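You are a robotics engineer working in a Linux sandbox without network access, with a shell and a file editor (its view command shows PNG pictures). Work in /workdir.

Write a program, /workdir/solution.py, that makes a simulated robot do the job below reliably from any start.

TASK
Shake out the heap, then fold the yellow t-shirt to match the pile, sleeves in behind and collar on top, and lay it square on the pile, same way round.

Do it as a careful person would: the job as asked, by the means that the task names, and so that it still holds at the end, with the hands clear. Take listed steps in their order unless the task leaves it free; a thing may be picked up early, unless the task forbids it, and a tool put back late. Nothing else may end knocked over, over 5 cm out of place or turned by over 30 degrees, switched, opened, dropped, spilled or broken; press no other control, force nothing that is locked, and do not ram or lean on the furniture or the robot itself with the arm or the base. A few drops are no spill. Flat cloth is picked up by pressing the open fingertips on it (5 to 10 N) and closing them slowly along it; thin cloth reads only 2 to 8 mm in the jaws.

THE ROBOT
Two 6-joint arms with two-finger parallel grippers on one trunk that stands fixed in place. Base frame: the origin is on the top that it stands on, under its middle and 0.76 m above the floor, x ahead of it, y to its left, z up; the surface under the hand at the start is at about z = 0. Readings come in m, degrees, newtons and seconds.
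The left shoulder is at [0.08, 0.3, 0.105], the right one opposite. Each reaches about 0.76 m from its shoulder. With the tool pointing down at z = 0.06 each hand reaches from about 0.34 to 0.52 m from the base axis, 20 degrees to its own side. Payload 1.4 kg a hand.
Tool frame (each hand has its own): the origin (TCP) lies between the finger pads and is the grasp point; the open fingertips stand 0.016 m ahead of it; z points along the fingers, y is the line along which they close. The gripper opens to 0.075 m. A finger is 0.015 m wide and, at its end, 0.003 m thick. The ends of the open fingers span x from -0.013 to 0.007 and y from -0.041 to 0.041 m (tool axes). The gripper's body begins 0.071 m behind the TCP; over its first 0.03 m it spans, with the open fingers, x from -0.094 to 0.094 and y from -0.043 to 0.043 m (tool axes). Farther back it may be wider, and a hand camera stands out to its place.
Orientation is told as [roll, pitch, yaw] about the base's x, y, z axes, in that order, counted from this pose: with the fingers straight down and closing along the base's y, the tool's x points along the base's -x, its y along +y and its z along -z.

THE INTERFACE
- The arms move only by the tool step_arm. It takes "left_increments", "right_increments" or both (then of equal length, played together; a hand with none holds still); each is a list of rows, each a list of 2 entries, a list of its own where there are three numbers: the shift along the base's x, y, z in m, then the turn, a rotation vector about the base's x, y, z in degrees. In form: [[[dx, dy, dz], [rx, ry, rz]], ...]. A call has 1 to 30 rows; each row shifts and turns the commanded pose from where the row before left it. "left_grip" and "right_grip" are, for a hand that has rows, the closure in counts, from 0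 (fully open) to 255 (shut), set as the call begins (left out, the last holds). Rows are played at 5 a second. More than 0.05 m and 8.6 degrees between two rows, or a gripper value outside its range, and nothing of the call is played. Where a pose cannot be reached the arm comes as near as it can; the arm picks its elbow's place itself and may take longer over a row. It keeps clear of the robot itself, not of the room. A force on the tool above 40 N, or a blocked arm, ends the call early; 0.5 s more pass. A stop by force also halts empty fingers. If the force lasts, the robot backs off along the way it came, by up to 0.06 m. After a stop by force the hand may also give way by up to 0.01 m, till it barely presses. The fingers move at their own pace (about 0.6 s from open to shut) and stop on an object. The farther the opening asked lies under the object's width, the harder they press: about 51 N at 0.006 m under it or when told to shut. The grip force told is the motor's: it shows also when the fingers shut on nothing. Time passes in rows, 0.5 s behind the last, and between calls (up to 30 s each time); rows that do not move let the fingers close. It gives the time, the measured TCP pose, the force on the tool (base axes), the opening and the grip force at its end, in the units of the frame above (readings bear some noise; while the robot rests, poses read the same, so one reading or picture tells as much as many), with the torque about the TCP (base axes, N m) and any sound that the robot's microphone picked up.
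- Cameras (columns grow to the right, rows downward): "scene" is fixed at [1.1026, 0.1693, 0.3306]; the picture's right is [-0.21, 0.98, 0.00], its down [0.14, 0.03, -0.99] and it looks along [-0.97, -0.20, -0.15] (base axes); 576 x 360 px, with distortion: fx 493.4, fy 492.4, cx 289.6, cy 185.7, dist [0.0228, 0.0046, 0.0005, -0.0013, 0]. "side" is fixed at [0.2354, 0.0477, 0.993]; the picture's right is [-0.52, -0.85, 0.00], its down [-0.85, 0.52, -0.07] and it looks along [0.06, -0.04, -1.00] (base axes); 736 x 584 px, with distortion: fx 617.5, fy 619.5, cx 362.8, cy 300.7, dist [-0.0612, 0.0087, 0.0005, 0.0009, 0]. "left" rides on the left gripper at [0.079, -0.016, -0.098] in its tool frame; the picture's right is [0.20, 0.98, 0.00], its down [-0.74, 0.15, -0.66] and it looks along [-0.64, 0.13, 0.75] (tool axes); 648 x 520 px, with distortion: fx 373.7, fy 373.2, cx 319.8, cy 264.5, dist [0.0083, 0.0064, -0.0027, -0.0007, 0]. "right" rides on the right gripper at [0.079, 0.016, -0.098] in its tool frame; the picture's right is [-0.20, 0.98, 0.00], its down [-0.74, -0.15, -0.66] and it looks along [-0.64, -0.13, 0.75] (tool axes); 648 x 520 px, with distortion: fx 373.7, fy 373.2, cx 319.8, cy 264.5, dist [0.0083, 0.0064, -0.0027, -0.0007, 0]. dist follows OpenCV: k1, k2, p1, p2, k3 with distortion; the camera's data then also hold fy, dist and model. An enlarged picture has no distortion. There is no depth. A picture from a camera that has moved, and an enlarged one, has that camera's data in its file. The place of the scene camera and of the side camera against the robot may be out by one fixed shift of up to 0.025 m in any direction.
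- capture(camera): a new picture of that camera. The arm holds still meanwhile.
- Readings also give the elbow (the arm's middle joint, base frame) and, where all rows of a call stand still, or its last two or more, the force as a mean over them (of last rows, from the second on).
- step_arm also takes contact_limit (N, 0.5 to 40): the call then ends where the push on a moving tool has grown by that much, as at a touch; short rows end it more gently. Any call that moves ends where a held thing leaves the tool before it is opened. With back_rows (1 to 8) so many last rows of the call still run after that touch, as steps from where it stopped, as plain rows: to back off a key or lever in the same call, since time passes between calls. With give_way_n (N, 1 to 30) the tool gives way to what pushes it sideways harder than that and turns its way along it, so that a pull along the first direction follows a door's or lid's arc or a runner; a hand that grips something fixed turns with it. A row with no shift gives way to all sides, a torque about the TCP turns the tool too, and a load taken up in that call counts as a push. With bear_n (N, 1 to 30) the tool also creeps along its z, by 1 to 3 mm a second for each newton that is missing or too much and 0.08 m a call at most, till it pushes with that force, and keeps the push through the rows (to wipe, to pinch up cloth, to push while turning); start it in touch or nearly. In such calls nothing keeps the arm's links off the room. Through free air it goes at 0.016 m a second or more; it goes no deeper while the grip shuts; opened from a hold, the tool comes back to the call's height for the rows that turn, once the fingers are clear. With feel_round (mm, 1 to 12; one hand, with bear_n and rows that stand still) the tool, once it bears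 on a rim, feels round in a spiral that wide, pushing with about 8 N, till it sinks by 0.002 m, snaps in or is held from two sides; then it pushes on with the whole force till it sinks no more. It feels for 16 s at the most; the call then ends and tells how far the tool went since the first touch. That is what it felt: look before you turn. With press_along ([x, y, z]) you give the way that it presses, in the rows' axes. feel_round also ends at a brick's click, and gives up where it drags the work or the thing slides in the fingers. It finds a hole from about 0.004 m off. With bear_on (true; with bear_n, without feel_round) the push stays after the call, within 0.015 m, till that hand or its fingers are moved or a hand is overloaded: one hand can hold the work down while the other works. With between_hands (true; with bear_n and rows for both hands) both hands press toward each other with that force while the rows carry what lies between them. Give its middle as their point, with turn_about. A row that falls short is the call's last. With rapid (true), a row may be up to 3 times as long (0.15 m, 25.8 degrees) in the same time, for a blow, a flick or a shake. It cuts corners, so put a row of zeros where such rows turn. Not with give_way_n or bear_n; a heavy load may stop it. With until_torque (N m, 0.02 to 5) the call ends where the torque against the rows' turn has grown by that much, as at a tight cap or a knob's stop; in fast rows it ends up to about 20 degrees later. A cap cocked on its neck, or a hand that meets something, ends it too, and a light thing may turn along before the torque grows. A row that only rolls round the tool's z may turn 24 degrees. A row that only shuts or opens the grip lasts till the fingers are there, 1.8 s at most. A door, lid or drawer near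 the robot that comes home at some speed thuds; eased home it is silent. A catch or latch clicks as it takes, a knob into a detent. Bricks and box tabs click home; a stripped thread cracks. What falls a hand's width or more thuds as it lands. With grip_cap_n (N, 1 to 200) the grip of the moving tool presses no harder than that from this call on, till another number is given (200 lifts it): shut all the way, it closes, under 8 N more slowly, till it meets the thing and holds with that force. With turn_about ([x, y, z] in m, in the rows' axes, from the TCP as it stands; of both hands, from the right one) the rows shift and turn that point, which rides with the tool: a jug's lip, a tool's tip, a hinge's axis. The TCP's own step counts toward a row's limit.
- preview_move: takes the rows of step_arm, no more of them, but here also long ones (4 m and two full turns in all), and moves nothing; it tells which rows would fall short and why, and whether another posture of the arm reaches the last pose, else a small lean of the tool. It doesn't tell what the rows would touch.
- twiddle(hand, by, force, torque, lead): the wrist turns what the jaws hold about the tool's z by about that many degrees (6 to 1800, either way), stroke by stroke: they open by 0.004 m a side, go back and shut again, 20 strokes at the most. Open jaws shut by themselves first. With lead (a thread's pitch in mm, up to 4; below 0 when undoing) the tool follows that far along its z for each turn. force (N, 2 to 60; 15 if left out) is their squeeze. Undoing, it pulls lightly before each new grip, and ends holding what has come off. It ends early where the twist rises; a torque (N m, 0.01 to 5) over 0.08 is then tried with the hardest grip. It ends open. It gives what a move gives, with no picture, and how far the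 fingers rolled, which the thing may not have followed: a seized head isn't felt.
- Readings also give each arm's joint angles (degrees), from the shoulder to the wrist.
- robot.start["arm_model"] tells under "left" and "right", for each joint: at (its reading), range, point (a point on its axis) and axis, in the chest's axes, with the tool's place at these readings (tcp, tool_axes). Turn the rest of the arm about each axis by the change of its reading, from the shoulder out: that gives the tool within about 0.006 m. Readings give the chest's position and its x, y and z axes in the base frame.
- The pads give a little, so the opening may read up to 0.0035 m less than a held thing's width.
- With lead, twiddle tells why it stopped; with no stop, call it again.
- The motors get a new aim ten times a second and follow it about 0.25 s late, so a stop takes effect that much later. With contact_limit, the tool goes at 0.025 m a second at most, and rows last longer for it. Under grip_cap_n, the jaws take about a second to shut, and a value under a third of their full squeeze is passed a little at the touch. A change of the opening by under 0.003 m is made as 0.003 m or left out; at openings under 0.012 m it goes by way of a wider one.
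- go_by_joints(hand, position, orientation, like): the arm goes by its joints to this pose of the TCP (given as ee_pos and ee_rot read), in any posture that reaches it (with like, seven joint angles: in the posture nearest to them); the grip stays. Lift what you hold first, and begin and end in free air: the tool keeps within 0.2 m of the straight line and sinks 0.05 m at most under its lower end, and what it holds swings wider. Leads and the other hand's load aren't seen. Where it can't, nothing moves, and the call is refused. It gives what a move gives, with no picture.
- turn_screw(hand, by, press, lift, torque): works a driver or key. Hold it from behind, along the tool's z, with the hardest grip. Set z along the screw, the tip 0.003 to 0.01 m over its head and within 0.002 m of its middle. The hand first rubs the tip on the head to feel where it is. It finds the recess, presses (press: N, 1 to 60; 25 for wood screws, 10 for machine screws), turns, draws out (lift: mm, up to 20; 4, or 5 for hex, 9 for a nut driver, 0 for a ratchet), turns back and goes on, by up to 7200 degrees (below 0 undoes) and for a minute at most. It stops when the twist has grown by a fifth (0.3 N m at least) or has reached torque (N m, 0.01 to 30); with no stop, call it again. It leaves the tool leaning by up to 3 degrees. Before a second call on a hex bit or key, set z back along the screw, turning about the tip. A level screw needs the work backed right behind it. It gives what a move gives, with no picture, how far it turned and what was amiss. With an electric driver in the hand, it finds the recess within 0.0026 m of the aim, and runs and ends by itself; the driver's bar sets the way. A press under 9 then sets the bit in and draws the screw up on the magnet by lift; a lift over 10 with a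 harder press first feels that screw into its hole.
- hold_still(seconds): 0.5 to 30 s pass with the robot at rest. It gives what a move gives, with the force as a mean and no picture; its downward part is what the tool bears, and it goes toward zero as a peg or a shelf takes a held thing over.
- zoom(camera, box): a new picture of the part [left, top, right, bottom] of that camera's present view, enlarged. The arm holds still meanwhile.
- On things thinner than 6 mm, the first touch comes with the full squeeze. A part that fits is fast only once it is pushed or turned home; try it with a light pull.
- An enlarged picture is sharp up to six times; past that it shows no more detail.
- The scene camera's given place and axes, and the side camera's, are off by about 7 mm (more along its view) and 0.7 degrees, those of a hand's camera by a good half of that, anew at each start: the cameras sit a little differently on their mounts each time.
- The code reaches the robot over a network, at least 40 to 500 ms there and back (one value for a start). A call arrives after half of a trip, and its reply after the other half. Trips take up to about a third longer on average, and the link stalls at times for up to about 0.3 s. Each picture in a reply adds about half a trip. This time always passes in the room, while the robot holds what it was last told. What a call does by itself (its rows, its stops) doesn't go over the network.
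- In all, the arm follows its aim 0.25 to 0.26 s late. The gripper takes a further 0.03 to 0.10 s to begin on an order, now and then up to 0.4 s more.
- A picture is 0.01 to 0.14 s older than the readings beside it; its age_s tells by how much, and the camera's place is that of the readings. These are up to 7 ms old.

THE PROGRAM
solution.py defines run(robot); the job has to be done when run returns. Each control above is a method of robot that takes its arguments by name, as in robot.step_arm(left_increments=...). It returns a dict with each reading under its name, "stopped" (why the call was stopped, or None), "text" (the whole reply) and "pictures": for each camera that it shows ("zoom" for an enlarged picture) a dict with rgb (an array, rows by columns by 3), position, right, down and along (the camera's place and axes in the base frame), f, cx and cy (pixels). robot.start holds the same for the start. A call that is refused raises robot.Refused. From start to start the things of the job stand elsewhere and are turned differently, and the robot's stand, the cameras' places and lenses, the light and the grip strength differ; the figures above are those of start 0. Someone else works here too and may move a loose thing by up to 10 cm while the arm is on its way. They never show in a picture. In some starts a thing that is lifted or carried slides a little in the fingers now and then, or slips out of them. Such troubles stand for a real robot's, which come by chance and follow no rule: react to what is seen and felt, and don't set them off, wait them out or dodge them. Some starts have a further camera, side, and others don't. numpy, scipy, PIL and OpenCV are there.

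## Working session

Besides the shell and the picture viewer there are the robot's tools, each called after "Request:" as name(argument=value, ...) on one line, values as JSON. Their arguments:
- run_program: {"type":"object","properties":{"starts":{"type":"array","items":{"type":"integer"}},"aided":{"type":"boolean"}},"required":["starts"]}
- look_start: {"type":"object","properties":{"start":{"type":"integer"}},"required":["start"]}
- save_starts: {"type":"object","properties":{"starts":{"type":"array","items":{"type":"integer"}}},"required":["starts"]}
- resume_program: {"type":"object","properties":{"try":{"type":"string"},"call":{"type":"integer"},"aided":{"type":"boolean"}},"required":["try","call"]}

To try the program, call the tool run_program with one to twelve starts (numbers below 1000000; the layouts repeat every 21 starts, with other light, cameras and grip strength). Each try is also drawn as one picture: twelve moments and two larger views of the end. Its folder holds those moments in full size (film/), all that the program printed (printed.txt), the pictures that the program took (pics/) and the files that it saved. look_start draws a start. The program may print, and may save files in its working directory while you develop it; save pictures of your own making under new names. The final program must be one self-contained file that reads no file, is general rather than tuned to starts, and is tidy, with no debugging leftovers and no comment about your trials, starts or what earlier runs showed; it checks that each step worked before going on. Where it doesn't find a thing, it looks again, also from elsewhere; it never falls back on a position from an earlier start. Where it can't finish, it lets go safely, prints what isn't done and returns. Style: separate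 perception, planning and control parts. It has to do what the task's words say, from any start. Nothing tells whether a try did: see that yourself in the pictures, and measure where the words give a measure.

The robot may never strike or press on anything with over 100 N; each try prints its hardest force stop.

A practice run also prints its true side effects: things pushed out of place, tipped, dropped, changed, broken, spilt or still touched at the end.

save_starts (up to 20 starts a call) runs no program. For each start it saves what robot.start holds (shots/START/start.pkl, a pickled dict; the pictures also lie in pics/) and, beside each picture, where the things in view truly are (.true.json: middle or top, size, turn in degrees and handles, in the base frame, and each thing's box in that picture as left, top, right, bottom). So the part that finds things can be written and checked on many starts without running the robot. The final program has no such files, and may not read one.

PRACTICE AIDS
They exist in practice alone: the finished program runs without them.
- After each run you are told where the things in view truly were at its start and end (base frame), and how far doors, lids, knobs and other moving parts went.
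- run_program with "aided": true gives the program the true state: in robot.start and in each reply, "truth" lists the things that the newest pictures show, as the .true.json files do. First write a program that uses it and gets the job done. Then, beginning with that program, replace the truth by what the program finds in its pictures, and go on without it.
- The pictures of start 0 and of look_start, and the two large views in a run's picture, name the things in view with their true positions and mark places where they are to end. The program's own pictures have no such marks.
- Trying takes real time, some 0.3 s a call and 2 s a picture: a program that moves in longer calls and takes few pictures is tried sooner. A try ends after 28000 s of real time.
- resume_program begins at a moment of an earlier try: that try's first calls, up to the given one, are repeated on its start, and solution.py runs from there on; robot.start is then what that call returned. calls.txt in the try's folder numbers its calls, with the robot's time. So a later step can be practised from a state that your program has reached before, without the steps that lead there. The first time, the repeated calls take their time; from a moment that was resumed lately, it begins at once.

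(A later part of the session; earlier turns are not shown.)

```bash
cd /workdir/dev; cat src/c_planning.py
```

```text
# ======================================================================================
# Planning
# ======================================================================================
# A waypoint is (x, y, z, heading, tilt, roll) of the fingertips. A leg is one hand's waypoints from
# its grip to where it lets go; a path is a leg in small steps, with two more before it and after it.

# One pinch with one or both hands and what follows it. shake: the cloth is shaken at the paths' top;
# rides: the paths belong to the cloth, and go along if it is found a little off; z: where its edges end.
Move = namedtuple("Move", "paths opening shake rides z")

GRIP, RELEASE = 2, -3                       # where a path takes the cloth and where it lets go
HOVER, ARM_GAP, FEASIBLE = 0.05, 0.03, 9
LAY_X = 0.15
SHOULDER_RUN = 0.09
HEM_TURN, HEM_SLACK, END_TILT = 80, -0.004, -15
TUCK_LIFT, HALF_LIFT, HALF_BACK, HALF_TRAVEL, HALF_SLACK, CREASE = 0.17, 0.225, 0.16, 0.08, -0.003, 0.218
TUCK_ONWARD, TUCK_STRETCH, TUCK_HEM = 0.025, 0.025, 0.05
DRAG_LIFT, DRAG_LEAN, TRAIL = 0.09, 25, 0.065


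def way(xy, z, heading, tilt=0.0, roll=0.0):
    return vec(xy[0], xy[1], z, heading, tilt, roll)


def pointing(xy, z, toward, lean, heading):
    """The waypoint of a tool with this heading that is then leant toward a direction."""
    rot = about(2, toward) @ about(1, -lean) @ about(2, heading - toward)
    yaw, pitch, roll = Rotation.from_matrix(rot).as_euler("ZYX", degrees=True)
    return way(xy, z, heading + wrap(yaw - heading), -pitch, roll)


def pose_of(waypoint):
    return Pose(waypoint[:3], attitude(*waypoint[3:]))


def raised(waypoint, by):
    return waypoint + vec(0, 0, by, 0, 0, 0)


def backed(hand, waypoint, up):
    """The waypoint raised, and moved away from the arm's foot if it is close to it."""
    out = max(up - HOVER, 0) * np.clip((0.26 - norm(waypoint[:2] - BASE[hand])) / 0.1, 0, 1)
    return waypoint + way(out * unit(bearing(hand, waypoint)), up, 0)


def heading_for(hand, place, heading):
    """The same heading, counted so that the wrist reaches it without passing its stop."""
    return bearing(hand, place) + wrap(heading - bearing(hand, place))


def level_grip(hand, place, heading, slack, z=0.0):
    """The waypoint that sets both fingertips on a place with about this heading, and its cost."""
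    turn, tilt = np.meshgrid(np.arange(-slack, slack + 1, 5), np.arange(-40, 41, 2))
    heading = heading_for(hand, place, heading) + turn
    rot = attitude(heading, tilt)
    cost = (np.abs(tilt) + 1.2 * np.abs(turn) + 0.1 * np.abs(heading - bearing(hand, place))
            + 25 * sum(strain(hand, at(place, z + up), rot) for up in (0, 0.03)))
    best = np.unravel_index(cost.argmin(), cost.shape)
    return way(place, z, heading[best], tilt[best]), cost[best]


def paced(legs, step):
    """The hands' legs, filled in so that no step is longer than this or turns by much."""
    legs = np.array(list(legs.values()))
    paths = [legs[:, 0]]
    for start, end in zip(legs.swapaxes(0, 1), legs.swapaxes(0, 1)[1:]):
        count = math.ceil(max(norm((end - start)[:, :3]).max() / step, norm((end - start)[:, 3:]).max() / 8, 0.1))
        paths += list(np.linspace(start, end, count + 1)[1:])
    return np.stack(paths, 1)


def trouble(hands, paths, room):
    """For each moment of the hands' paths, how badly the arms are strained, or in each other's or the pile's way."""
    total, arms = 0, []
    for hand, path in zip(hands, paths):
        tip, rot = path[..., :3], attitude(*np.moveaxis(path[..., 3:], -1, 0))
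        arms.append(balls(hand, tip, rot))
        stretched = np.interp(tip[..., 2], (0.02, 0.08), (44, 28)) - joints_for(hand, tip, rot)[0][..., 2]
        gripper, radii = arms[-1][..., -len(ARM_BALLS[-1]):, :], BALL_RADII[-len(ARM_BALLS[-1]):]
        on_pile = np.minimum(0.015 - sample(room.pile, gripper[..., :2]), PILE_TOP - gripper[..., 2]) + radii
        total = (total + strain(hand, tip, rot) ** 2 + np.maximum(stretched / 2, 0) ** 2
                 + (np.maximum(200 * on_pile, 0) ** 2).sum(-1))
    if len(arms) == 2:
        gaps = norm(arms[0][..., None, :] - arms[1][..., None, :, :]) - BALL_RADII[:, None] - BALL_RADII
        total = total + (np.maximum(300 * (ARM_GAP - gaps), 0) ** 2
                         + np.maximum(60 * (2 * ARM_GAP - gaps), 0) ** 2).sum((-1, -2))
    return total


def suited(legs, step, room, slack=8):
    """Paths along the legs, with the tools turned and leant as little as keeps them out of trouble, and
    what that costs. The fingertips stay level at the grip, and turn there by about the slack at most."""
    wished = np.array([[backed(hand, path[0], 0.13), backed(hand, path[0], HOVER), *path,
                        backed(hand, path[-1], 0.04), backed(hand, path[-1], 0.11)]
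                       for hand, path in zip(legs, paced(legs, step))])
    hands, count = wished.shape[:2]
    weights = np.tile((0.03, 0.02, 0.02), (count, 1))
    weights[GRIP] = 1.5 / slack, 0.03, 2
    probes = np.vstack([np.zeros(3 * hands), 0.05 * np.eye(3 * hands)]).reshape(-1, hands, 1, 3).swapaxes(0, 1)

    def changed(turns):
        return np.concatenate([np.zeros_like(turns), turns], -1)

    def cost(x):
        turns = x.reshape(hands, count, 3)
        troubles = trouble(legs, wished[:, None] + changed(turns[:, None] + probes), room)
        slope = (troubles[1:] - troubles[0]).reshape(hands, 3, count).swapaxes(1, 2) / 0.05
        bend = np.diff(turns, axis=1)
        return (troubles[0].sum() + ((weights * turns) ** 2).sum() + 0.02 * (bend ** 2).sum(),
                (slope + 2 * weights ** 2 * turns - 0.04 * np.diff(bend, axis=1, prepend=0, append=0)).ravel())

    size = hands * count * 3
    best = optimize.minimize(cost, np.zeros(size), jac=True, method="L-BFGS-B", bounds=[(-80, 80)] * size,
                             options={"maxiter": 80, "ftol": 1e-4})
    paths = wished + changed(best.x.reshape(hands, count, 3))
    return dict(zip(legs, paths)), best.fun / count + math.sqrt(trouble(legs, paths, room).max())


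def best_paths(options, step, room, slack=8):
    """The paths for the best of some (cost, legs), or None if the arms can follow none of them."""
    best = (math.inf, None)
    for cost, legs in sorted(options, key=lambda option: option[0]):
        if cost < best[0]:
            paths, effort = suited(legs, step, room, slack)
            if effort < FEASIBLE and cost + effort < best[0]:
                best = (cost + effort, paths)
    return best[1]


def viewpoint(hand, target):
    """A pose from which the hand's camera looks as steeply as it can at a point, between the fingers."""
    heading, spin, slant = (g.ravel() for g in np.meshgrid(np.arange(0, 360, 10), np.arange(-180, 180, 15),
                                                           np.arange(0, 51, 5)))
    rots = about(2, heading) @ about(1, -slant) @ about(2, spin) @ attitude(0, -CAMERA_SLANT)
    sight = rots @ about(1, -CAMERA_SLANT) @ vec(0, 0, 1)
    tips = target - 0.43 * sight - rots @ CAMERA
    q = joints_for(hand, tips, rots)[0]
    cost = (slant + 25 * strain(hand, tips, rots, 0.2) + 0.05 * np.abs(q - LOOK_JOINTS[hand]).sum(1)
            + 1000 * np.maximum(0.22 - tips[:, 2], 0))
    return Pose(tips[cost.argmin()], rots[cost.argmin()]), cost.min()


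def awkward(hand, places, farthest=0.56):
    """How badly a hand gets at places on the table: too near its foot or the post, or too far."""
    reach = norm(places - BASE[hand])
    return ((np.maximum(0.2 - reach, 0) / 0.02) ** 2 + (np.maximum(reach - farthest, 0) / 0.06) ** 2
            + (np.maximum(0.18 - norm(places - POST), 0) / 0.02) ** 2)


def roomiest(room, footprint, wished, handled):
    """The frame near the wished one in which a footprint lies best on the free table, with the
    places that the hands must get at (hand, u, t) clear of the pile and well in reach."""
    best = (math.inf, wished)
    shifts = np.stack(np.meshgrid(np.arange(-0.06, 0.061, 0.01), np.arange(-0.16, 0.161, 0.01)), -1).reshape(-1, 2)
    for turn in range(-30, 31, 3):
        frame = Frame(wished.origin, wished.angle + turn)
        cost = 10 * room.hazard(frame.world(footprint) + shifts[:, None]).mean(1)
        cost += (turn / 45) ** 2 + ((shifts / (0.08, 0.2)) ** 2).sum(1)
        for hand, *place in handled:
            places = frame.world(place) + shifts
            cost += awkward(hand, places) + room.cramped(places)
        if cost.min() < best[0]:
            best = (cost.min(), Frame(frame.origin + shifts[cost.argmin()], frame.angle))
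    return best[1]


def bite(scene, place, heading, opening, room=None):
    """The place nearest to this one where both open fingertips stand on the cloth, and on the room's
    free table if that is given."""
    places = place + (np.moveaxis(np.indices((61, 61)), 0, -1).reshape(-1, 2) - 30) * CELL
    depth = np.minimum(*(sample(scene.depth, places + side * opening / 2 * unit(heading + 90)) for side in (1, -1)))
    cost = norm(places - place) + 5 * np.maximum(0.01 - depth, 0)
    return places[(cost + (~room.free(places) if room else 0)).argmin()]


def plan_draw(scene, room, favoured):
    """Lifts the shirt by a corner and draws it out across the table, which bares its shoulders."""
    strip = filling([(0, -0.06), (0.1, -0.08), (0.47, -0.08), (0.47, 0.09), (0.1, 0.09), (0, 0.03)], 0.02)
    lay = roomiest(room, strip, Frame((0.32, -0.235), 90), [("right", 0, 0), ("right", 0.1, 0.06), ("left", 0.37, 0.06)])
    middle, top, near, end = lay.world([(0.3, 0), (0.46, 0), (0.05, 0), (0, 0)])
    options = []
    for corner in corners_of(scene):
        along, across = sorted(corner.edges, key=lambda e: abs(wrap(e - angle_of(scene.centre - corner.place))))
        place = corner.place + 0.015 * unit(along) + 0.022 * unit(across)
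        if not room.free(place[None])[0]:
            continue
        for hand, turn in (("right", 0), ("left", 180)):
            grip, cost = level_grip(hand, place, along + turn, 40)
            heading = heading_for(hand, end, lay.angle + turn)
            leg = [grip, raised(grip, 0.025), way((place + middle) / 2, 0.3, (grip[3] + heading) / 2)]
            leg += [pointing(xy, highest(hand, xy, z), bearing(hand, xy), 84, heading) for xy, z in ((middle, 0.55), (top, 0.5))]
            leg += [way(near, 0.07, heading), way(end, 0.015, heading)]
            merit = corner.merit + (place - scene.centre) @ favoured - cost / 150 - 0.2 * (hand == "left")
            options.append((-10 * merit, {hand: leg}))
    paths = best_paths(options, 0.049, room, 20)
    return paths and Move(paths, 0.04, False, False, CLOTH_Z)


def shoulder_edges(scene, collar):
    """A place on each shoulder's edge."""
    return [border_place(scene, collar.frame.world((0, side * 0.05)), side * collar.frame.axes[1], SHOULDER_RUN)
            for side in (1, -1)]


def end_edges(scene, room):
    """Places near the two ends of the shirt's near edge, where its sleeves lie once it is drawn out."""
    border = scene.border[room.free(scene.border)]
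    return [border_place(scene, border[(border @ (-0.7, side)).argmax()], vec(-0.5, -side), 0.035) for side in (1, -1)]


def hem_edges(hem):
    return list(hem.frame.world([(0, HEM_HALF), (0, -HEM_HALF)]))


def plan_shake(scene, room, edges, by_hem=False):
    """Lifts the shirt by two places of its top edge or its hem, shakes it out and draws it onto the
    table toward the robot. None if the hands cannot both get at those places."""
    edges = sorted(edges, key=lambda edge: -edge[1])
    across = angle_of(edges[0] - edges[1]) - 90
    opening, turn, slack = (0.034, HEM_TURN, HEM_SLACK) if by_hem else (0.04, 0, 0.01)
    grips = {}
    for hand, edge in zip(HANDS, edges):
        heading = level_grip(hand, edge, across - SIDE[hand] * turn, 60)[0][3]
        grips[hand] = level_grip(hand, bite(scene, edge, heading, opening, room), heading, 10)[0]
    half = (norm(grips["left"][:2] - grips["right"][:2]) - slack) / 2
    if half < 0.098 or not room.free([grip[:2] for grip in grips.values()]).all():
        return None
    if by_hem:
        depth, footprint, later = 0.012, (SHIRT_LENGTH, 0) - BODY_FILLING[::3] * (1, 1.2), (0.4, 0.085)
    else:
        depth = 0.014 + np.interp(half, *np.array(TOP_EDGE + SLEEVE[1:3]).T[::-1])
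        footprint, later = BODY_FILLING[::3] * (1, 1.2), (0.42, 0.13)
    handled = [(hand, u, SIDE[hand] * t) for hand in HANDS for u, t in ((depth, half), later)]
    lay = roomiest(room, footprint, Frame((LAY_X, 0), 0), handled)
    hanging = SHIRT_LENGTH - depth + 0.025

    def station(choose, radius):
        return min(np.arange(0.1, 0.65, 0.005), key=lambda u: abs(
            choose(norm(lay.world((u, SIDE[hand] * half)) - BASE[hand]) for hand in HANDS) - radius))

    aloft = station(min, 0.37)
    far = station(max, SHOULDER[0] + math.sqrt((FULL_REACH - 0.015) ** 2 - (hanging - SHOULDER[1]) ** 2))
    stations = ((aloft - 0.03, 0.25, 35), (aloft, 0.5, 84), (far, hanging, 84), (depth + 0.13, 0.13, 6),
                (depth + 0.025, 0.065, END_TILT), (depth, 0.014, END_TILT))
    legs = {hand: [grip, raised(grip, 0.025)]
            + [pointing(lay.world((u, SIDE[hand] * half)), z, lay.angle, lean if lean > 10 or turn < 40 else 15, lay.angle - SIDE[hand] * turn)
               for u, z, lean in stations] for hand, grip in grips.items()}
    paths = best_paths([(0, legs)], 0.047, room, 20)
    return paths and Move(paths, opening, True, False, CLOTH_Z)


def plan_tuck(scene, room, laid, sides):
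    """Takes the shirt on the line of one side's fold, lifts it till that side hangs, and lays it down
    again with the side behind the body. Gives the move and where the collar will be, or None."""
    frame, heading = laid.frame, wrap(2 * laid.frame.angle) / 2
    ends = vec(0.045, laid.length - TUCK_HEM)
    lines = strip_half(ends) - 0.006

    def cost(side, onward):
        later = ([(u, -side * t) for u, t in zip(ends, lines)] if len(sides) > 1 else []) + [(CREASE, 0.075), (CREASE, -0.075)]
        now = frame.world(np.c_[ends, side * lines])
        return (3 * room.cramped(now).sum() + room.cramped(now + side * onward * frame.axes[1]).sum()
                + room.cramped(frame.world(later + vec(0, side * onward))).sum() + (onward / 0.04) ** 2)

    for side, onward in sorted(itertools.product(sides, (TUCK_ONWARD, 0.045, 0.07)), key=lambda choice: cost(*choice))[:3]:
        places = [bite(scene, frame.world((u, side * line)), heading, 0.034) for u, line in zip(ends, lines)]
        if not room.free(places).all():
            continue
        options, outward = [], side * frame.axes[1]
        for hands in (HANDS, HANDS[::-1]):
            legs = {}
            for hand, place, end in zip(hands, places, (-1, 1)):
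                grip, taut = level_grip(hand, place, heading, 15)[0], place + end * TUCK_STRETCH / 2 * frame.axes[0]
                legs[hand] = [grip, raised(grip, 0.025)] + [
                    pointing(taut + t * outward, z, angle_of(-outward), lean, heading)
                    for t, z, lean in ((-0.125, TUCK_LIFT, 10), (-0.1, 0.68 * TUCK_LIFT, 20),
                                       (onward - 0.045, 0.05, 20), (onward, 0.014, 20))]
            options.append((0, legs))
        paths = best_paths(options, 0.03, room)
        if paths:
            return Move(paths, 0.034, False, True, STRIP_Z), frame.origin + onward * outward
    return None


def plan_halving(scene, room, laid):
    """Takes the strip at both ends of the crease, lifts it and lays the collar's half on the other."""
    frame = laid.frame
    edges = sorted((frame.world((CREASE, side * extent(scene.points, frame, side, [CREASE])[0])) for side in (1, -1)),
                   key=lambda edge: -edge[1])
    across = angle_of(edges[0] - edges[1]) - 90
    places = [bite(scene, edge, across + 90, 0.04) for edge in edges]
    if not room.free(places).all():
        return None
    legs = {}
    for hand, place in zip(HANDS, places):
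        heading = across - 90 * SIDE[hand]
        grip, taut = way(place, 0.003, heading, 30), place + HALF_SLACK / 2 * unit(heading)
        legs[hand] = [grip, raised(grip, 0.025)] + [
            way(taut + u * frame.axes[0], z, heading, 30, lean * math.sin(math.radians(frame.angle + 180 - heading)))
            for u, z, lean in ((-HALF_BACK, HALF_LIFT, 0), (0.035 - HALF_BACK, 0.7 * HALF_LIFT, 10),
                               (HALF_TRAVEL - 0.065, 0.06, 20), (HALF_TRAVEL, 0.02, 20))]
    paths = best_paths([(0, legs)], 0.03, room)
    return paths and Move(paths, 0.04, False, True, FOLDED_Z)


def trailed(arm, tracks):
    """How far a folded shirt has turned at each point of tracks along which it is pulled by a point;
    arm leads from its middle to that point. Also how far it was pushed rather than pulled."""
    steps, angle = np.diff(tracks, axis=-2), math.atan2(arm[1], arm[0])
    turns, pushed = [np.zeros(len(tracks))], 0
    for dx, dy in np.moveaxis(steps, 0, -1):
        c, s = np.cos(angle + turns[-1]), np.sin(angle + turns[-1])
        turns.append(turns[-1] + norm(arm) * (c * dy - s * dx) / (TRAIL ** 2 + norm(arm) ** 2))
        pushed = pushed + np.maximum(0.25 * np.hypot(dx, dy) - c * dx - s * dy, 0)
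    return np.degrees(np.stack(turns, -1)), pushed


def best_track(room, package, goal, hand, place):
    """The curve along which a hand best pulls the folded shirt by a place toward the goal: its cost,
    its points and the shirt's turn at each."""
    corners = np.array(list(itertools.product((-0.11, 0.11), (-0.09, 0.09))))
    arms = package.world(corners) - place
    end = goal.world(package.local(place))
    s = np.linspace(0, 1, 21)[:, None]
    blend = np.hstack([3 * s * (1 - s) ** 2, 3 * s ** 2 * (1 - s), s ** 3])

    def judged(controls):
        tracks = place + blend @ controls
        turns, pushed = trailed(place - package.origin, tracks)
        outline = tracks[:, :, None] + arms @ np.swapaxes(about(2, turns)[..., :2, :2], -1, -2)
        cost = (norm(outline[:, -1] - goal.world(corners)).mean(1) / 0.004 + pushed / 0.004
                + 6 * norm(np.diff(tracks, axis=1)).sum(1) + 3 * awkward(hand, tracks).max(1)
                + np.maximum(-sample(room.edge, outline) / 0.02, 0).max((1, 2)) ** 2
                + sum(np.maximum(0.1 - norm(outline - foot), 0).max((1, 2)) / 0.01 for foot in (*BASE.values(), POST)))
        return cost, tracks, turns

    chance = np.random.default_rng(0)
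    mean = np.outer((1 / 3, 2 / 3, 1), end - place).ravel()
    cover = np.diag(np.repeat((0.5, 0.5, 0.1), 2) ** 2) * (0.05 + norm(end - place)) ** 2
    for _ in range(14):
        controls = chance.multivariate_normal(mean, cover, 400)
        cost, tracks, turns = judged(controls.reshape(-1, 3, 2))
        elite = controls[cost.argsort()[:30]]
        mean, cover = elite.mean(0), 0.8 * np.cov(elite.T) + 0.3 * cover
    return cost.min(), tracks[cost.argmin()], turns[cost.argmin()]


def plan_drag(scene, room, package, pile):
    """Pulls the folded shirt by a corner onto the pile, or further into place on it."""
    frame, on_pile = package.frame, scene.z > PILE_TOP
    goal = Frame(pile.world((FOLDED_LENGTH / 2, 0)), pile.angle)
    floor, options = PILE_TOP * on_pile, []
    for end, side in itertools.product((1, -1), repeat=2):
        corner = vec(end * (package.length / 2 - (0.02 if end > 0 else 0.05)), side * (package.width / 2 - 0.02))
        inward = angle_of(frame.origin - frame.world(corner))
        places = bite(scene, frame.world(corner), inward + 90, 0.04) + np.arange(0, 0.04, 0.005)[:, None] * unit(inward)
        if on_pile:
            borne = (np.abs(goal.local(places - 0.02 * unit(inward))) < (0.1, 0.078)).all(1)
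        else:
            borne = room.free(places)
        if not borne.any():
            continue
        place = places[borne.argmax()]
        for hand in HANDS:
            if awkward(hand, np.array([place, goal.world(frame.local(place))])).max() > 4:
                continue
            cost, track, turns = best_track(room, frame, goal, hand, place)
            gone = np.r_[0, np.cumsum(norm(np.diff(track, axis=0)))]
            lift = PILE_TOP + 0.035 if on_pile else DRAG_LIFT
            heights = np.minimum.reduce([floor + 0.03 + 1.5 * gone, PILE_TOP + 0.02 + 0.7 * (gone[-1] - gone), gone * 0 + lift])
            keep = np.unique(np.searchsorted(gone, np.linspace(0, gone[-1], math.ceil(gone[-1] / 0.027) + 1)[1:] - 1e-9))
            for turn in (90, -90):
                grip, strained = level_grip(hand, place, inward + turn, 30, floor + 0.006)
                leg = [grip, raised(grip, 0.02)] + [
                    pointing(track[k], heights[k], inward + turns[k], DRAG_LEAN * min(gone[k] / 0.08, 1), grip[3] + turns[k]) for k in keep]
                options.append((cost + (end < 0) + borne.argmax() / 2 + strained / 50, {hand: leg}))
    paths = best_paths(options, 0.04, room, 20)
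    return paths and Move(paths, 0.04, False, False, PILE_TOP + FOLDED_Z)
```

```bash
cd /workdir/dev; cat src/d_control.py src/e_job.py
```

```text
# ======================================================================================
# Control
# ======================================================================================

STILL = [[0, 0, 0], [0, 0, 0]]
PINCH_FORCE, EMPTY = 6, 0.0008
QUICK_PINCH = 0
STROKE = (0.03, 0, -0.07)


class Unfinished(Exception):
    """The job cannot be carried on."""


class Arms:
    """Moves the two arms and keeps their latest readings."""

    def __init__(self, robot):
        self.robot, self.reading = robot, robot.start

    def pose(self, hand):
        rot = Rotation.from_euler("xyz", self.reading[hand + "_ee_rot"], degrees=True).as_matrix() @ DOWN
        return Pose(np.array(self.reading[hand + "_ee_pos"]) + rot @ TIP, rot)

    def opening(self, hand):
        return self.reading[hand + "_grip_width"]

    def holding(self, hands):
        return all(self.opening(hand) > EMPTY for hand in hands)

    def step(self, rows, opening=None, **options):
        """Plays rows for one hand or both; False if something stopped them."""
        if opening is not None:
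            options.update({hand + "_grip": round(255 * (1 - opening / 0.075)) for hand in rows})
        for first in range(0, len(next(iter(rows.values()))), 30):
            self.reading = self.robot.step_arm(**{hand + "_increments": rows[hand][first:first + 30]
                                                  for hand in rows}, **options)
            if self.reading["stopped"]:
                return False
        return True

    def play(self, paths, opening=None, rapid=False, pause=0):
        """Goes through poses, one row for each unless the step to it is too long for that."""
        longest, widest = (0.11, 22) if rapid else (0.049, 8.4)
        rows = {hand: [STILL] * pause for hand in paths}
        here = {hand: self.pose(hand) for hand in paths}
        for poses in zip(*paths.values()):
            steps = {}
            for hand, pose in zip(paths, poses):
                steps[hand] = (pose.tip - pose.rot @ TIP - here[hand].tip + here[hand].rot @ TIP,
                               Rotation.from_matrix(pose.rot @ here[hand].rot.T).as_rotvec(degrees=True))
                here[hand] = pose
            count = max(1, *(math.ceil(max(norm(d) / longest, norm(w) / widest)) for d, w in steps.values()))
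            for hand, (d, w) in steps.items():
                rows[hand] += [[(d / count).tolist(), (w / count).tolist()]] * count
        return self.step(rows, opening, **({"rapid": True} if rapid else {}))

    def travel(self, goals, opening=None):
        """Goes briskly through free air to each hand's poses in turn, with the joints turning evenly."""
        paths = {hand: [] for hand in goals}
        here = {hand: self.pose(hand) for hand in goals}
        for poses in zip(*goals.values()):
            ends = {hand: (joints_for(hand, *here[hand])[0], joints_for(hand, *pose)[0])
                    for hand, pose in zip(goals, poses)}
            count = max(math.ceil(max(np.abs(b - a).max() / 15, norm(pose.tip - here[hand].tip) / 0.07))
                        for (hand, (a, b)), pose in zip(ends.items(), poses))
            for (hand, (a, b)), pose in zip(ends.items(), poses):
                lowest = min(here[hand].tip[2], pose.tip[2], 0.13)
                for q in np.linspace(a, b, count + 1)[1:-1]:
                    tip, rot = links(hand, q)[-1]
                    paths[hand].append(leant(hand, at(tip, max(tip[2], lowest)), rot))
                paths[hand].append(pose)
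                here[hand] = pose
        return self.play(paths, opening, rapid=True)

    def park(self):
        """Raises both hands, shut, to where their cameras look down on the table."""
        goals = {hand: [links(hand, LOOK_JOINTS[hand])[-1]] for hand in HANDS}
        for _ in range(2):
            away = {hand: poses for hand, poses in goals.items()
                    if norm(self.pose(hand).tip - poses[0].tip) > 0.03 or self.opening(hand) > 0.005}
            if away:
                self.travel(away, 0.0)

    def arrived(self, poses, within):
        return all(norm(self.pose(hand).tip - pose.tip) < within for hand, pose in poses.items())

    def hover(self, paths, opening):
        """Brings the open fingers over the paths' grips; False if they do not get there."""
        goals = {hand: [leant(hand, *pose_of(w)) for w in path[:GRIP]] for hand, path in paths.items()}
        over = {hand: poses[-1] for hand, poses in goals.items()}
        self.travel(goals, opening)
        if not self.arrived(over, 0.03):
            self.play({hand: [pose] for hand, pose in over.items()})
        return self.arrived(over, 0.03)

    def pinch(self, grips):
        """Presses the fingertips on the cloth and closes them along it; False if a hand is empty then."""
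        near = {hand: pose_of(raised(grip, 0.014)) for hand, grip in grips.items()}
        for _ in range(2):
            self.play({hand: [pose] for hand, pose in near.items()})
            if all(norm((self.pose(hand).tip - pose.tip)[:2]) < 0.005 for hand, pose in near.items()):
                break
        press = dict(bear_n=PINCH_FORCE, press_along=[0, 0, -1])
        self.step({hand: [STILL] * 4 for hand in grips}, **press)
        if QUICK_PINCH:
            self.step({hand: [[[0, 0, -QUICK_PINCH], [0, 0, 0]]] + [STILL] * 3 for hand in grips}, 0.0)
        else:
            self.step({hand: [STILL] * 3 for hand in grips}, 0.0, **press)
        return self.holding(grips)

    def carry(self, paths):
        """Carries the cloth through waypoints for as long as either hand has it; False if a hand
        loses it or does not arrive."""
        paths = {hand: [leant(hand, *pose_of(w)) for w in path] for hand, path in paths.items()}
        for _ in range(3):
            self.play(paths)
            if self.arrived({hand: path[-1] for hand, path in paths.items()}, 0.02):
                return self.holding(paths)
            if not any(self.holding([hand]) for hand in paths):
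                break
            gaps = sum(norm([pose.tip for pose in path] - self.pose(hand).tip) for hand, path in paths.items())
            paths = {hand: path[gaps.argmin():] for hand, path in paths.items()}
        return False

    def shake(self, hands):
        stroke = vec(*STROKE)
        rows = [[stroke.tolist(), [0, 0, 0]], STILL, [(-stroke).tolist(), [0, 0, 0]], STILL] * 2
        return self.step({hand: rows for hand in hands}, rapid=True) and self.holding(hands)

    def release(self, ways):
        """Opens the fingers a little and draws them out of the cloth. Each hand's waypoints tell the
        way, as from the first of them."""
        paths = {hand: [leant(hand, self.pose(hand).tip + w[:3] - out[0, :3], attitude(*w[3:])) for w in out[1:]]
                 for hand, out in ways.items()}
        self.play(paths, 0.026, pause=3)
        for _ in range(2):
            if not self.arrived({hand: path[-1] for hand, path in paths.items()}, 0.04):
                self.play(paths)


class Eyes:
    """Takes the pictures and keeps what they have taught about the room and the fixed camera."""

    def __init__(self, robot, arms):
        self.robot, self.arms = robot, arms
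        self.fixed = ["side"] if "side" in robot.start["pictures"] else []
        self.shift = np.zeros(2)
        self.shirt_place = vec(0.3, 0)
        self.room = Room()

    def view(self, camera):
        picture = self.robot.capture(camera=camera)["pictures"][camera]
        bodies = []
        for hand in HANDS:
            bodies += finger_bodies(self.arms.pose(hand), self.arms.opening(hand))
            if hand != camera:
                bodies += arm_bodies(hand, self.arms.pose(hand))
        return View(camera, picture, bodies, self.shift if camera == "side" else (0, 0))

    def look(self, z=CLOTH_Z, survey=False):
        """The table as it is now, with the hands out of the way, for cloth at this height."""
        self.arms.park()
        views = [self.view(camera) for camera in self.fixed]
        scene = Scene(views, self.shirt_place, z)
        if survey or not scene.whole():
            views = views + [self.view(hand) for hand in HANDS]
            if not survey:
                align(views, self.shirt_place, z)
            wider = Scene(views, self.shirt_place, z)
            if z < PILE_TOP:
                self.room.learn(wider)
            scene = scene if scene.whole() else wider
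        if scene.shirt is None:
            raise Unfinished("the yellow t-shirt is not to be seen")
        if z < PILE_TOP:
            self.room.learn(scene)
        self.shirt_place = scene.centre
        return scene

    def find_pile(self, scene):
        """The frame of the pile's top shirt, from a hand's camera over it if the scene does not show it well."""
        pile = find_pile(scene) if len(scene.views) == len(self.fixed) else None
        for attempt in range(3):
            if pile is not None and pile.sure and pile.seen > 0.7 and pile.misfit < 0.005:
                return pile.frame
            target = self.room.pile_place() if pile is None else pile.frame.world((FOLDED_LENGTH / 2, 0))
            if target is None:
                target = Frame((0.1, 0), (40, -40, 0)[attempt]).world((0.45, 0))
            poses = {hand: viewpoint(hand, at(target, PILE_TOP)) for hand in HANDS}
            hand = min(HANDS, key=lambda hand: poses[hand][1])
            self.arms.park()
            self.arms.travel({hand: [poses[hand][0]]}, 0.075)
            views = [self.view(hand)]
            self.arms.step({hand: [STILL] * 3}, 0.0)
            pile = find_pile(Scene(views + [self.view(hand)], self.shirt_place))
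        raise Unfinished("the pile is not to be seen")

    def offsets(self, scene, places):
        """Where each hovering hand's camera finds the cloth, from where the scene has it; None if
        the cloth there is no longer as it was."""
        found = {hand: offset_seen(scene, self.view(hand), place) for hand, place in places.items()}
        if any(misfit > 0.006 or norm(offset) > 0.045 for offset, misfit in found.values()):
            return None
        offsets = {hand: offset for hand, (offset, _) in found.items()}
        if scene.views[0].name == "side":
            self.shift = self.shift + 0.5 * np.clip(np.mean(list(offsets.values()), 0), -0.02, 0.02)
        return offsets


# ======================================================================================
# The job
# ======================================================================================

SPREAD_TRIES, FOLD_TRIES, DRAG_TRIES = 10, 1, 3


class Job:
    def __init__(self, robot):
        self.arms = Arms(robot)
        self.eyes = Eyes(robot, self.arms)
        self.room = self.eyes.room
        self.scene = None

    def perform(self, move):
        """Carries out a move and looks at what came of it; False if the cloth was not taken."""
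        taken = self.handle(move)
        if taken:
            ends = np.mean([path[RELEASE, :2] for path in move.paths.values()], 0)
            self.eyes.shirt_place = (self.eyes.shirt_place + ends) / 2
        self.scene = self.eyes.look(move.z if taken else self.scene.z)
        return taken

    def handle(self, move):
        arms, hands = self.arms, list(move.paths)
        if not arms.hover(move.paths, move.opening):
            return False
        offsets = self.eyes.offsets(self.scene, {hand: path[GRIP, :2] for hand, path in move.paths.items()})
        if offsets is None:
            return False
        grips = {hand: path[GRIP] + way(offsets[hand], 0, 0) for hand, path in move.paths.items()}
        if not arms.pinch(grips):
            missed = {hand: grips[hand] + way(0.008 * inward_at(self.scene, move.paths[hand][GRIP, :2]), 0, 0)
                      for hand in hands if not arms.holding([hand])}
            arms.play({hand: [pose_of(raised(grip, 0.03))] for hand, grip in missed.items()}, move.opening, pause=2)
            arms.pinch(missed)
        if not arms.holding(hands):
            arms.release({hand: path[GRIP::-1] for hand, path in move.paths.items()})
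            return False
        paths = {}
        for hand, path in move.paths.items():
            sag = np.clip(arms.pose(hand).tip[2] - grips[hand][2] - 0.006, -0.005, 0.01)
            paths[hand] = path[GRIP + 1:RELEASE + 1] + move.rides * way(offsets[hand], sag, 0)
        if move.shake:
            top = paths[hands[0]][:, 2].argmax() + 1
            if arms.carry({hand: path[:top] for hand, path in paths.items()}):
                arms.shake(hands)
            paths = {hand: path[top:] for hand, path in paths.items()}
        arms.carry(paths)
        arms.release({hand: path[RELEASE:] for hand, path in move.paths.items()})
        return True

    def spreading_moves(self, collar, history):
        """The moves that may get the shirt flatter, most promising first, each with its name."""
        scene, room = self.scene, self.room
        hem = find_hem(scene)
        collar_shows, hem_shows = collar.merit > COLLAR_SHOWS, hem.misfit < HEM_SHOWS and scene.area > 0.075
        upturned = collar_shows and (collar.front > FRONT_SHOWS) == (abs(wrap(collar.frame.angle)) < 90)
        if hem_shows and not upturned and history[-2:] != ["hem"] * 2:
            yield "hem", plan_shake(scene, room, hem_edges(hem), by_hem=True)
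        if collar_shows and history[-2:] != ["shoulders"] * 2:
            yield "shoulders", plan_shake(scene, room, shoulder_edges(scene, collar))
        if history and history[-2:] != ["ends"] * 2 and (history[-1] == "draw" or scene.area > 0.07):
            yield "ends", plan_shake(scene, room, end_edges(scene, room))
        yield "draw", plan_draw(scene, room, vec(-4, 5 if history[-1] == "draw" else -5) if history else vec(0, 0))

    def shake_out(self):
        """Gets the shirt flat on the table, front up."""
        history = []
        for _ in range(SPREAD_TRIES):
            collar = find_collar(self.scene)
            if history and collar.merit > COLLAR_SHOWS and collar.front > FRONT_SHOWS:
                laid = find_laid(self.scene, collar)
                if laid and laid.whole > 0.94 and laid.length > 0.39:
                    return laid
            name, move = next(((name, move) for name, move in self.spreading_moves(collar, history) if move), (None, None))
            if move is None:
                break
            if self.perform(move):
                history.append(name)
        raise Unfinished("the t-shirt would not lie flat")

    def fold(self, laid):
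        """Folds the sides behind and the shirt in half; False if that goes wrong."""
        for _ in range(5):
            sides = [side for side in (1, -1) if laid.wide[side] > 0.02]
            if not sides:
                break
            plan = plan_tuck(self.scene, self.room, laid, sides)
            if plan is None:
                return False
            self.perform(plan[0])
            collar = find_collar(self.scene, plan[1])
            laid = find_laid(self.scene, collar) if collar.merit > COLLAR_SHOWS else None
            if laid is None:
                return False
        for _ in range(2):
            move = plan_halving(self.scene, self.room, laid)
            if move is None:
                return False
            if self.perform(move):
                return True
        return False

    def stack(self):
        """Gets the folded shirt square on the pile."""
        pile = self.eyes.find_pile(self.scene)
        goal = Frame(pile.world((FOLDED_LENGTH / 2, 0)), pile.angle)
        for _ in range(DRAG_TRIES):
            package = find_package(self.scene)
            if norm(package.frame.origin - goal.origin) + 0.0025 * abs(wrap(package.frame.angle - goal.angle)) < 0.016:
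                return True
            move = plan_drag(self.scene, self.room, package, pile)
            if move is None:
                return False
            self.perform(move)
        find_package(self.scene)
        return False

    def do(self):
        self.scene = self.eyes.look(survey=True)
        for _ in range(FOLD_TRIES):
            if self.fold(self.shake_out()) and self.stack():
                return
        raise Unfinished("the t-shirt does not lie neatly on the pile")


def run(robot):
    job = Job(robot)
    try:
        job.do()
    except Unfinished as reason:
        print("Not done:", reason)
```

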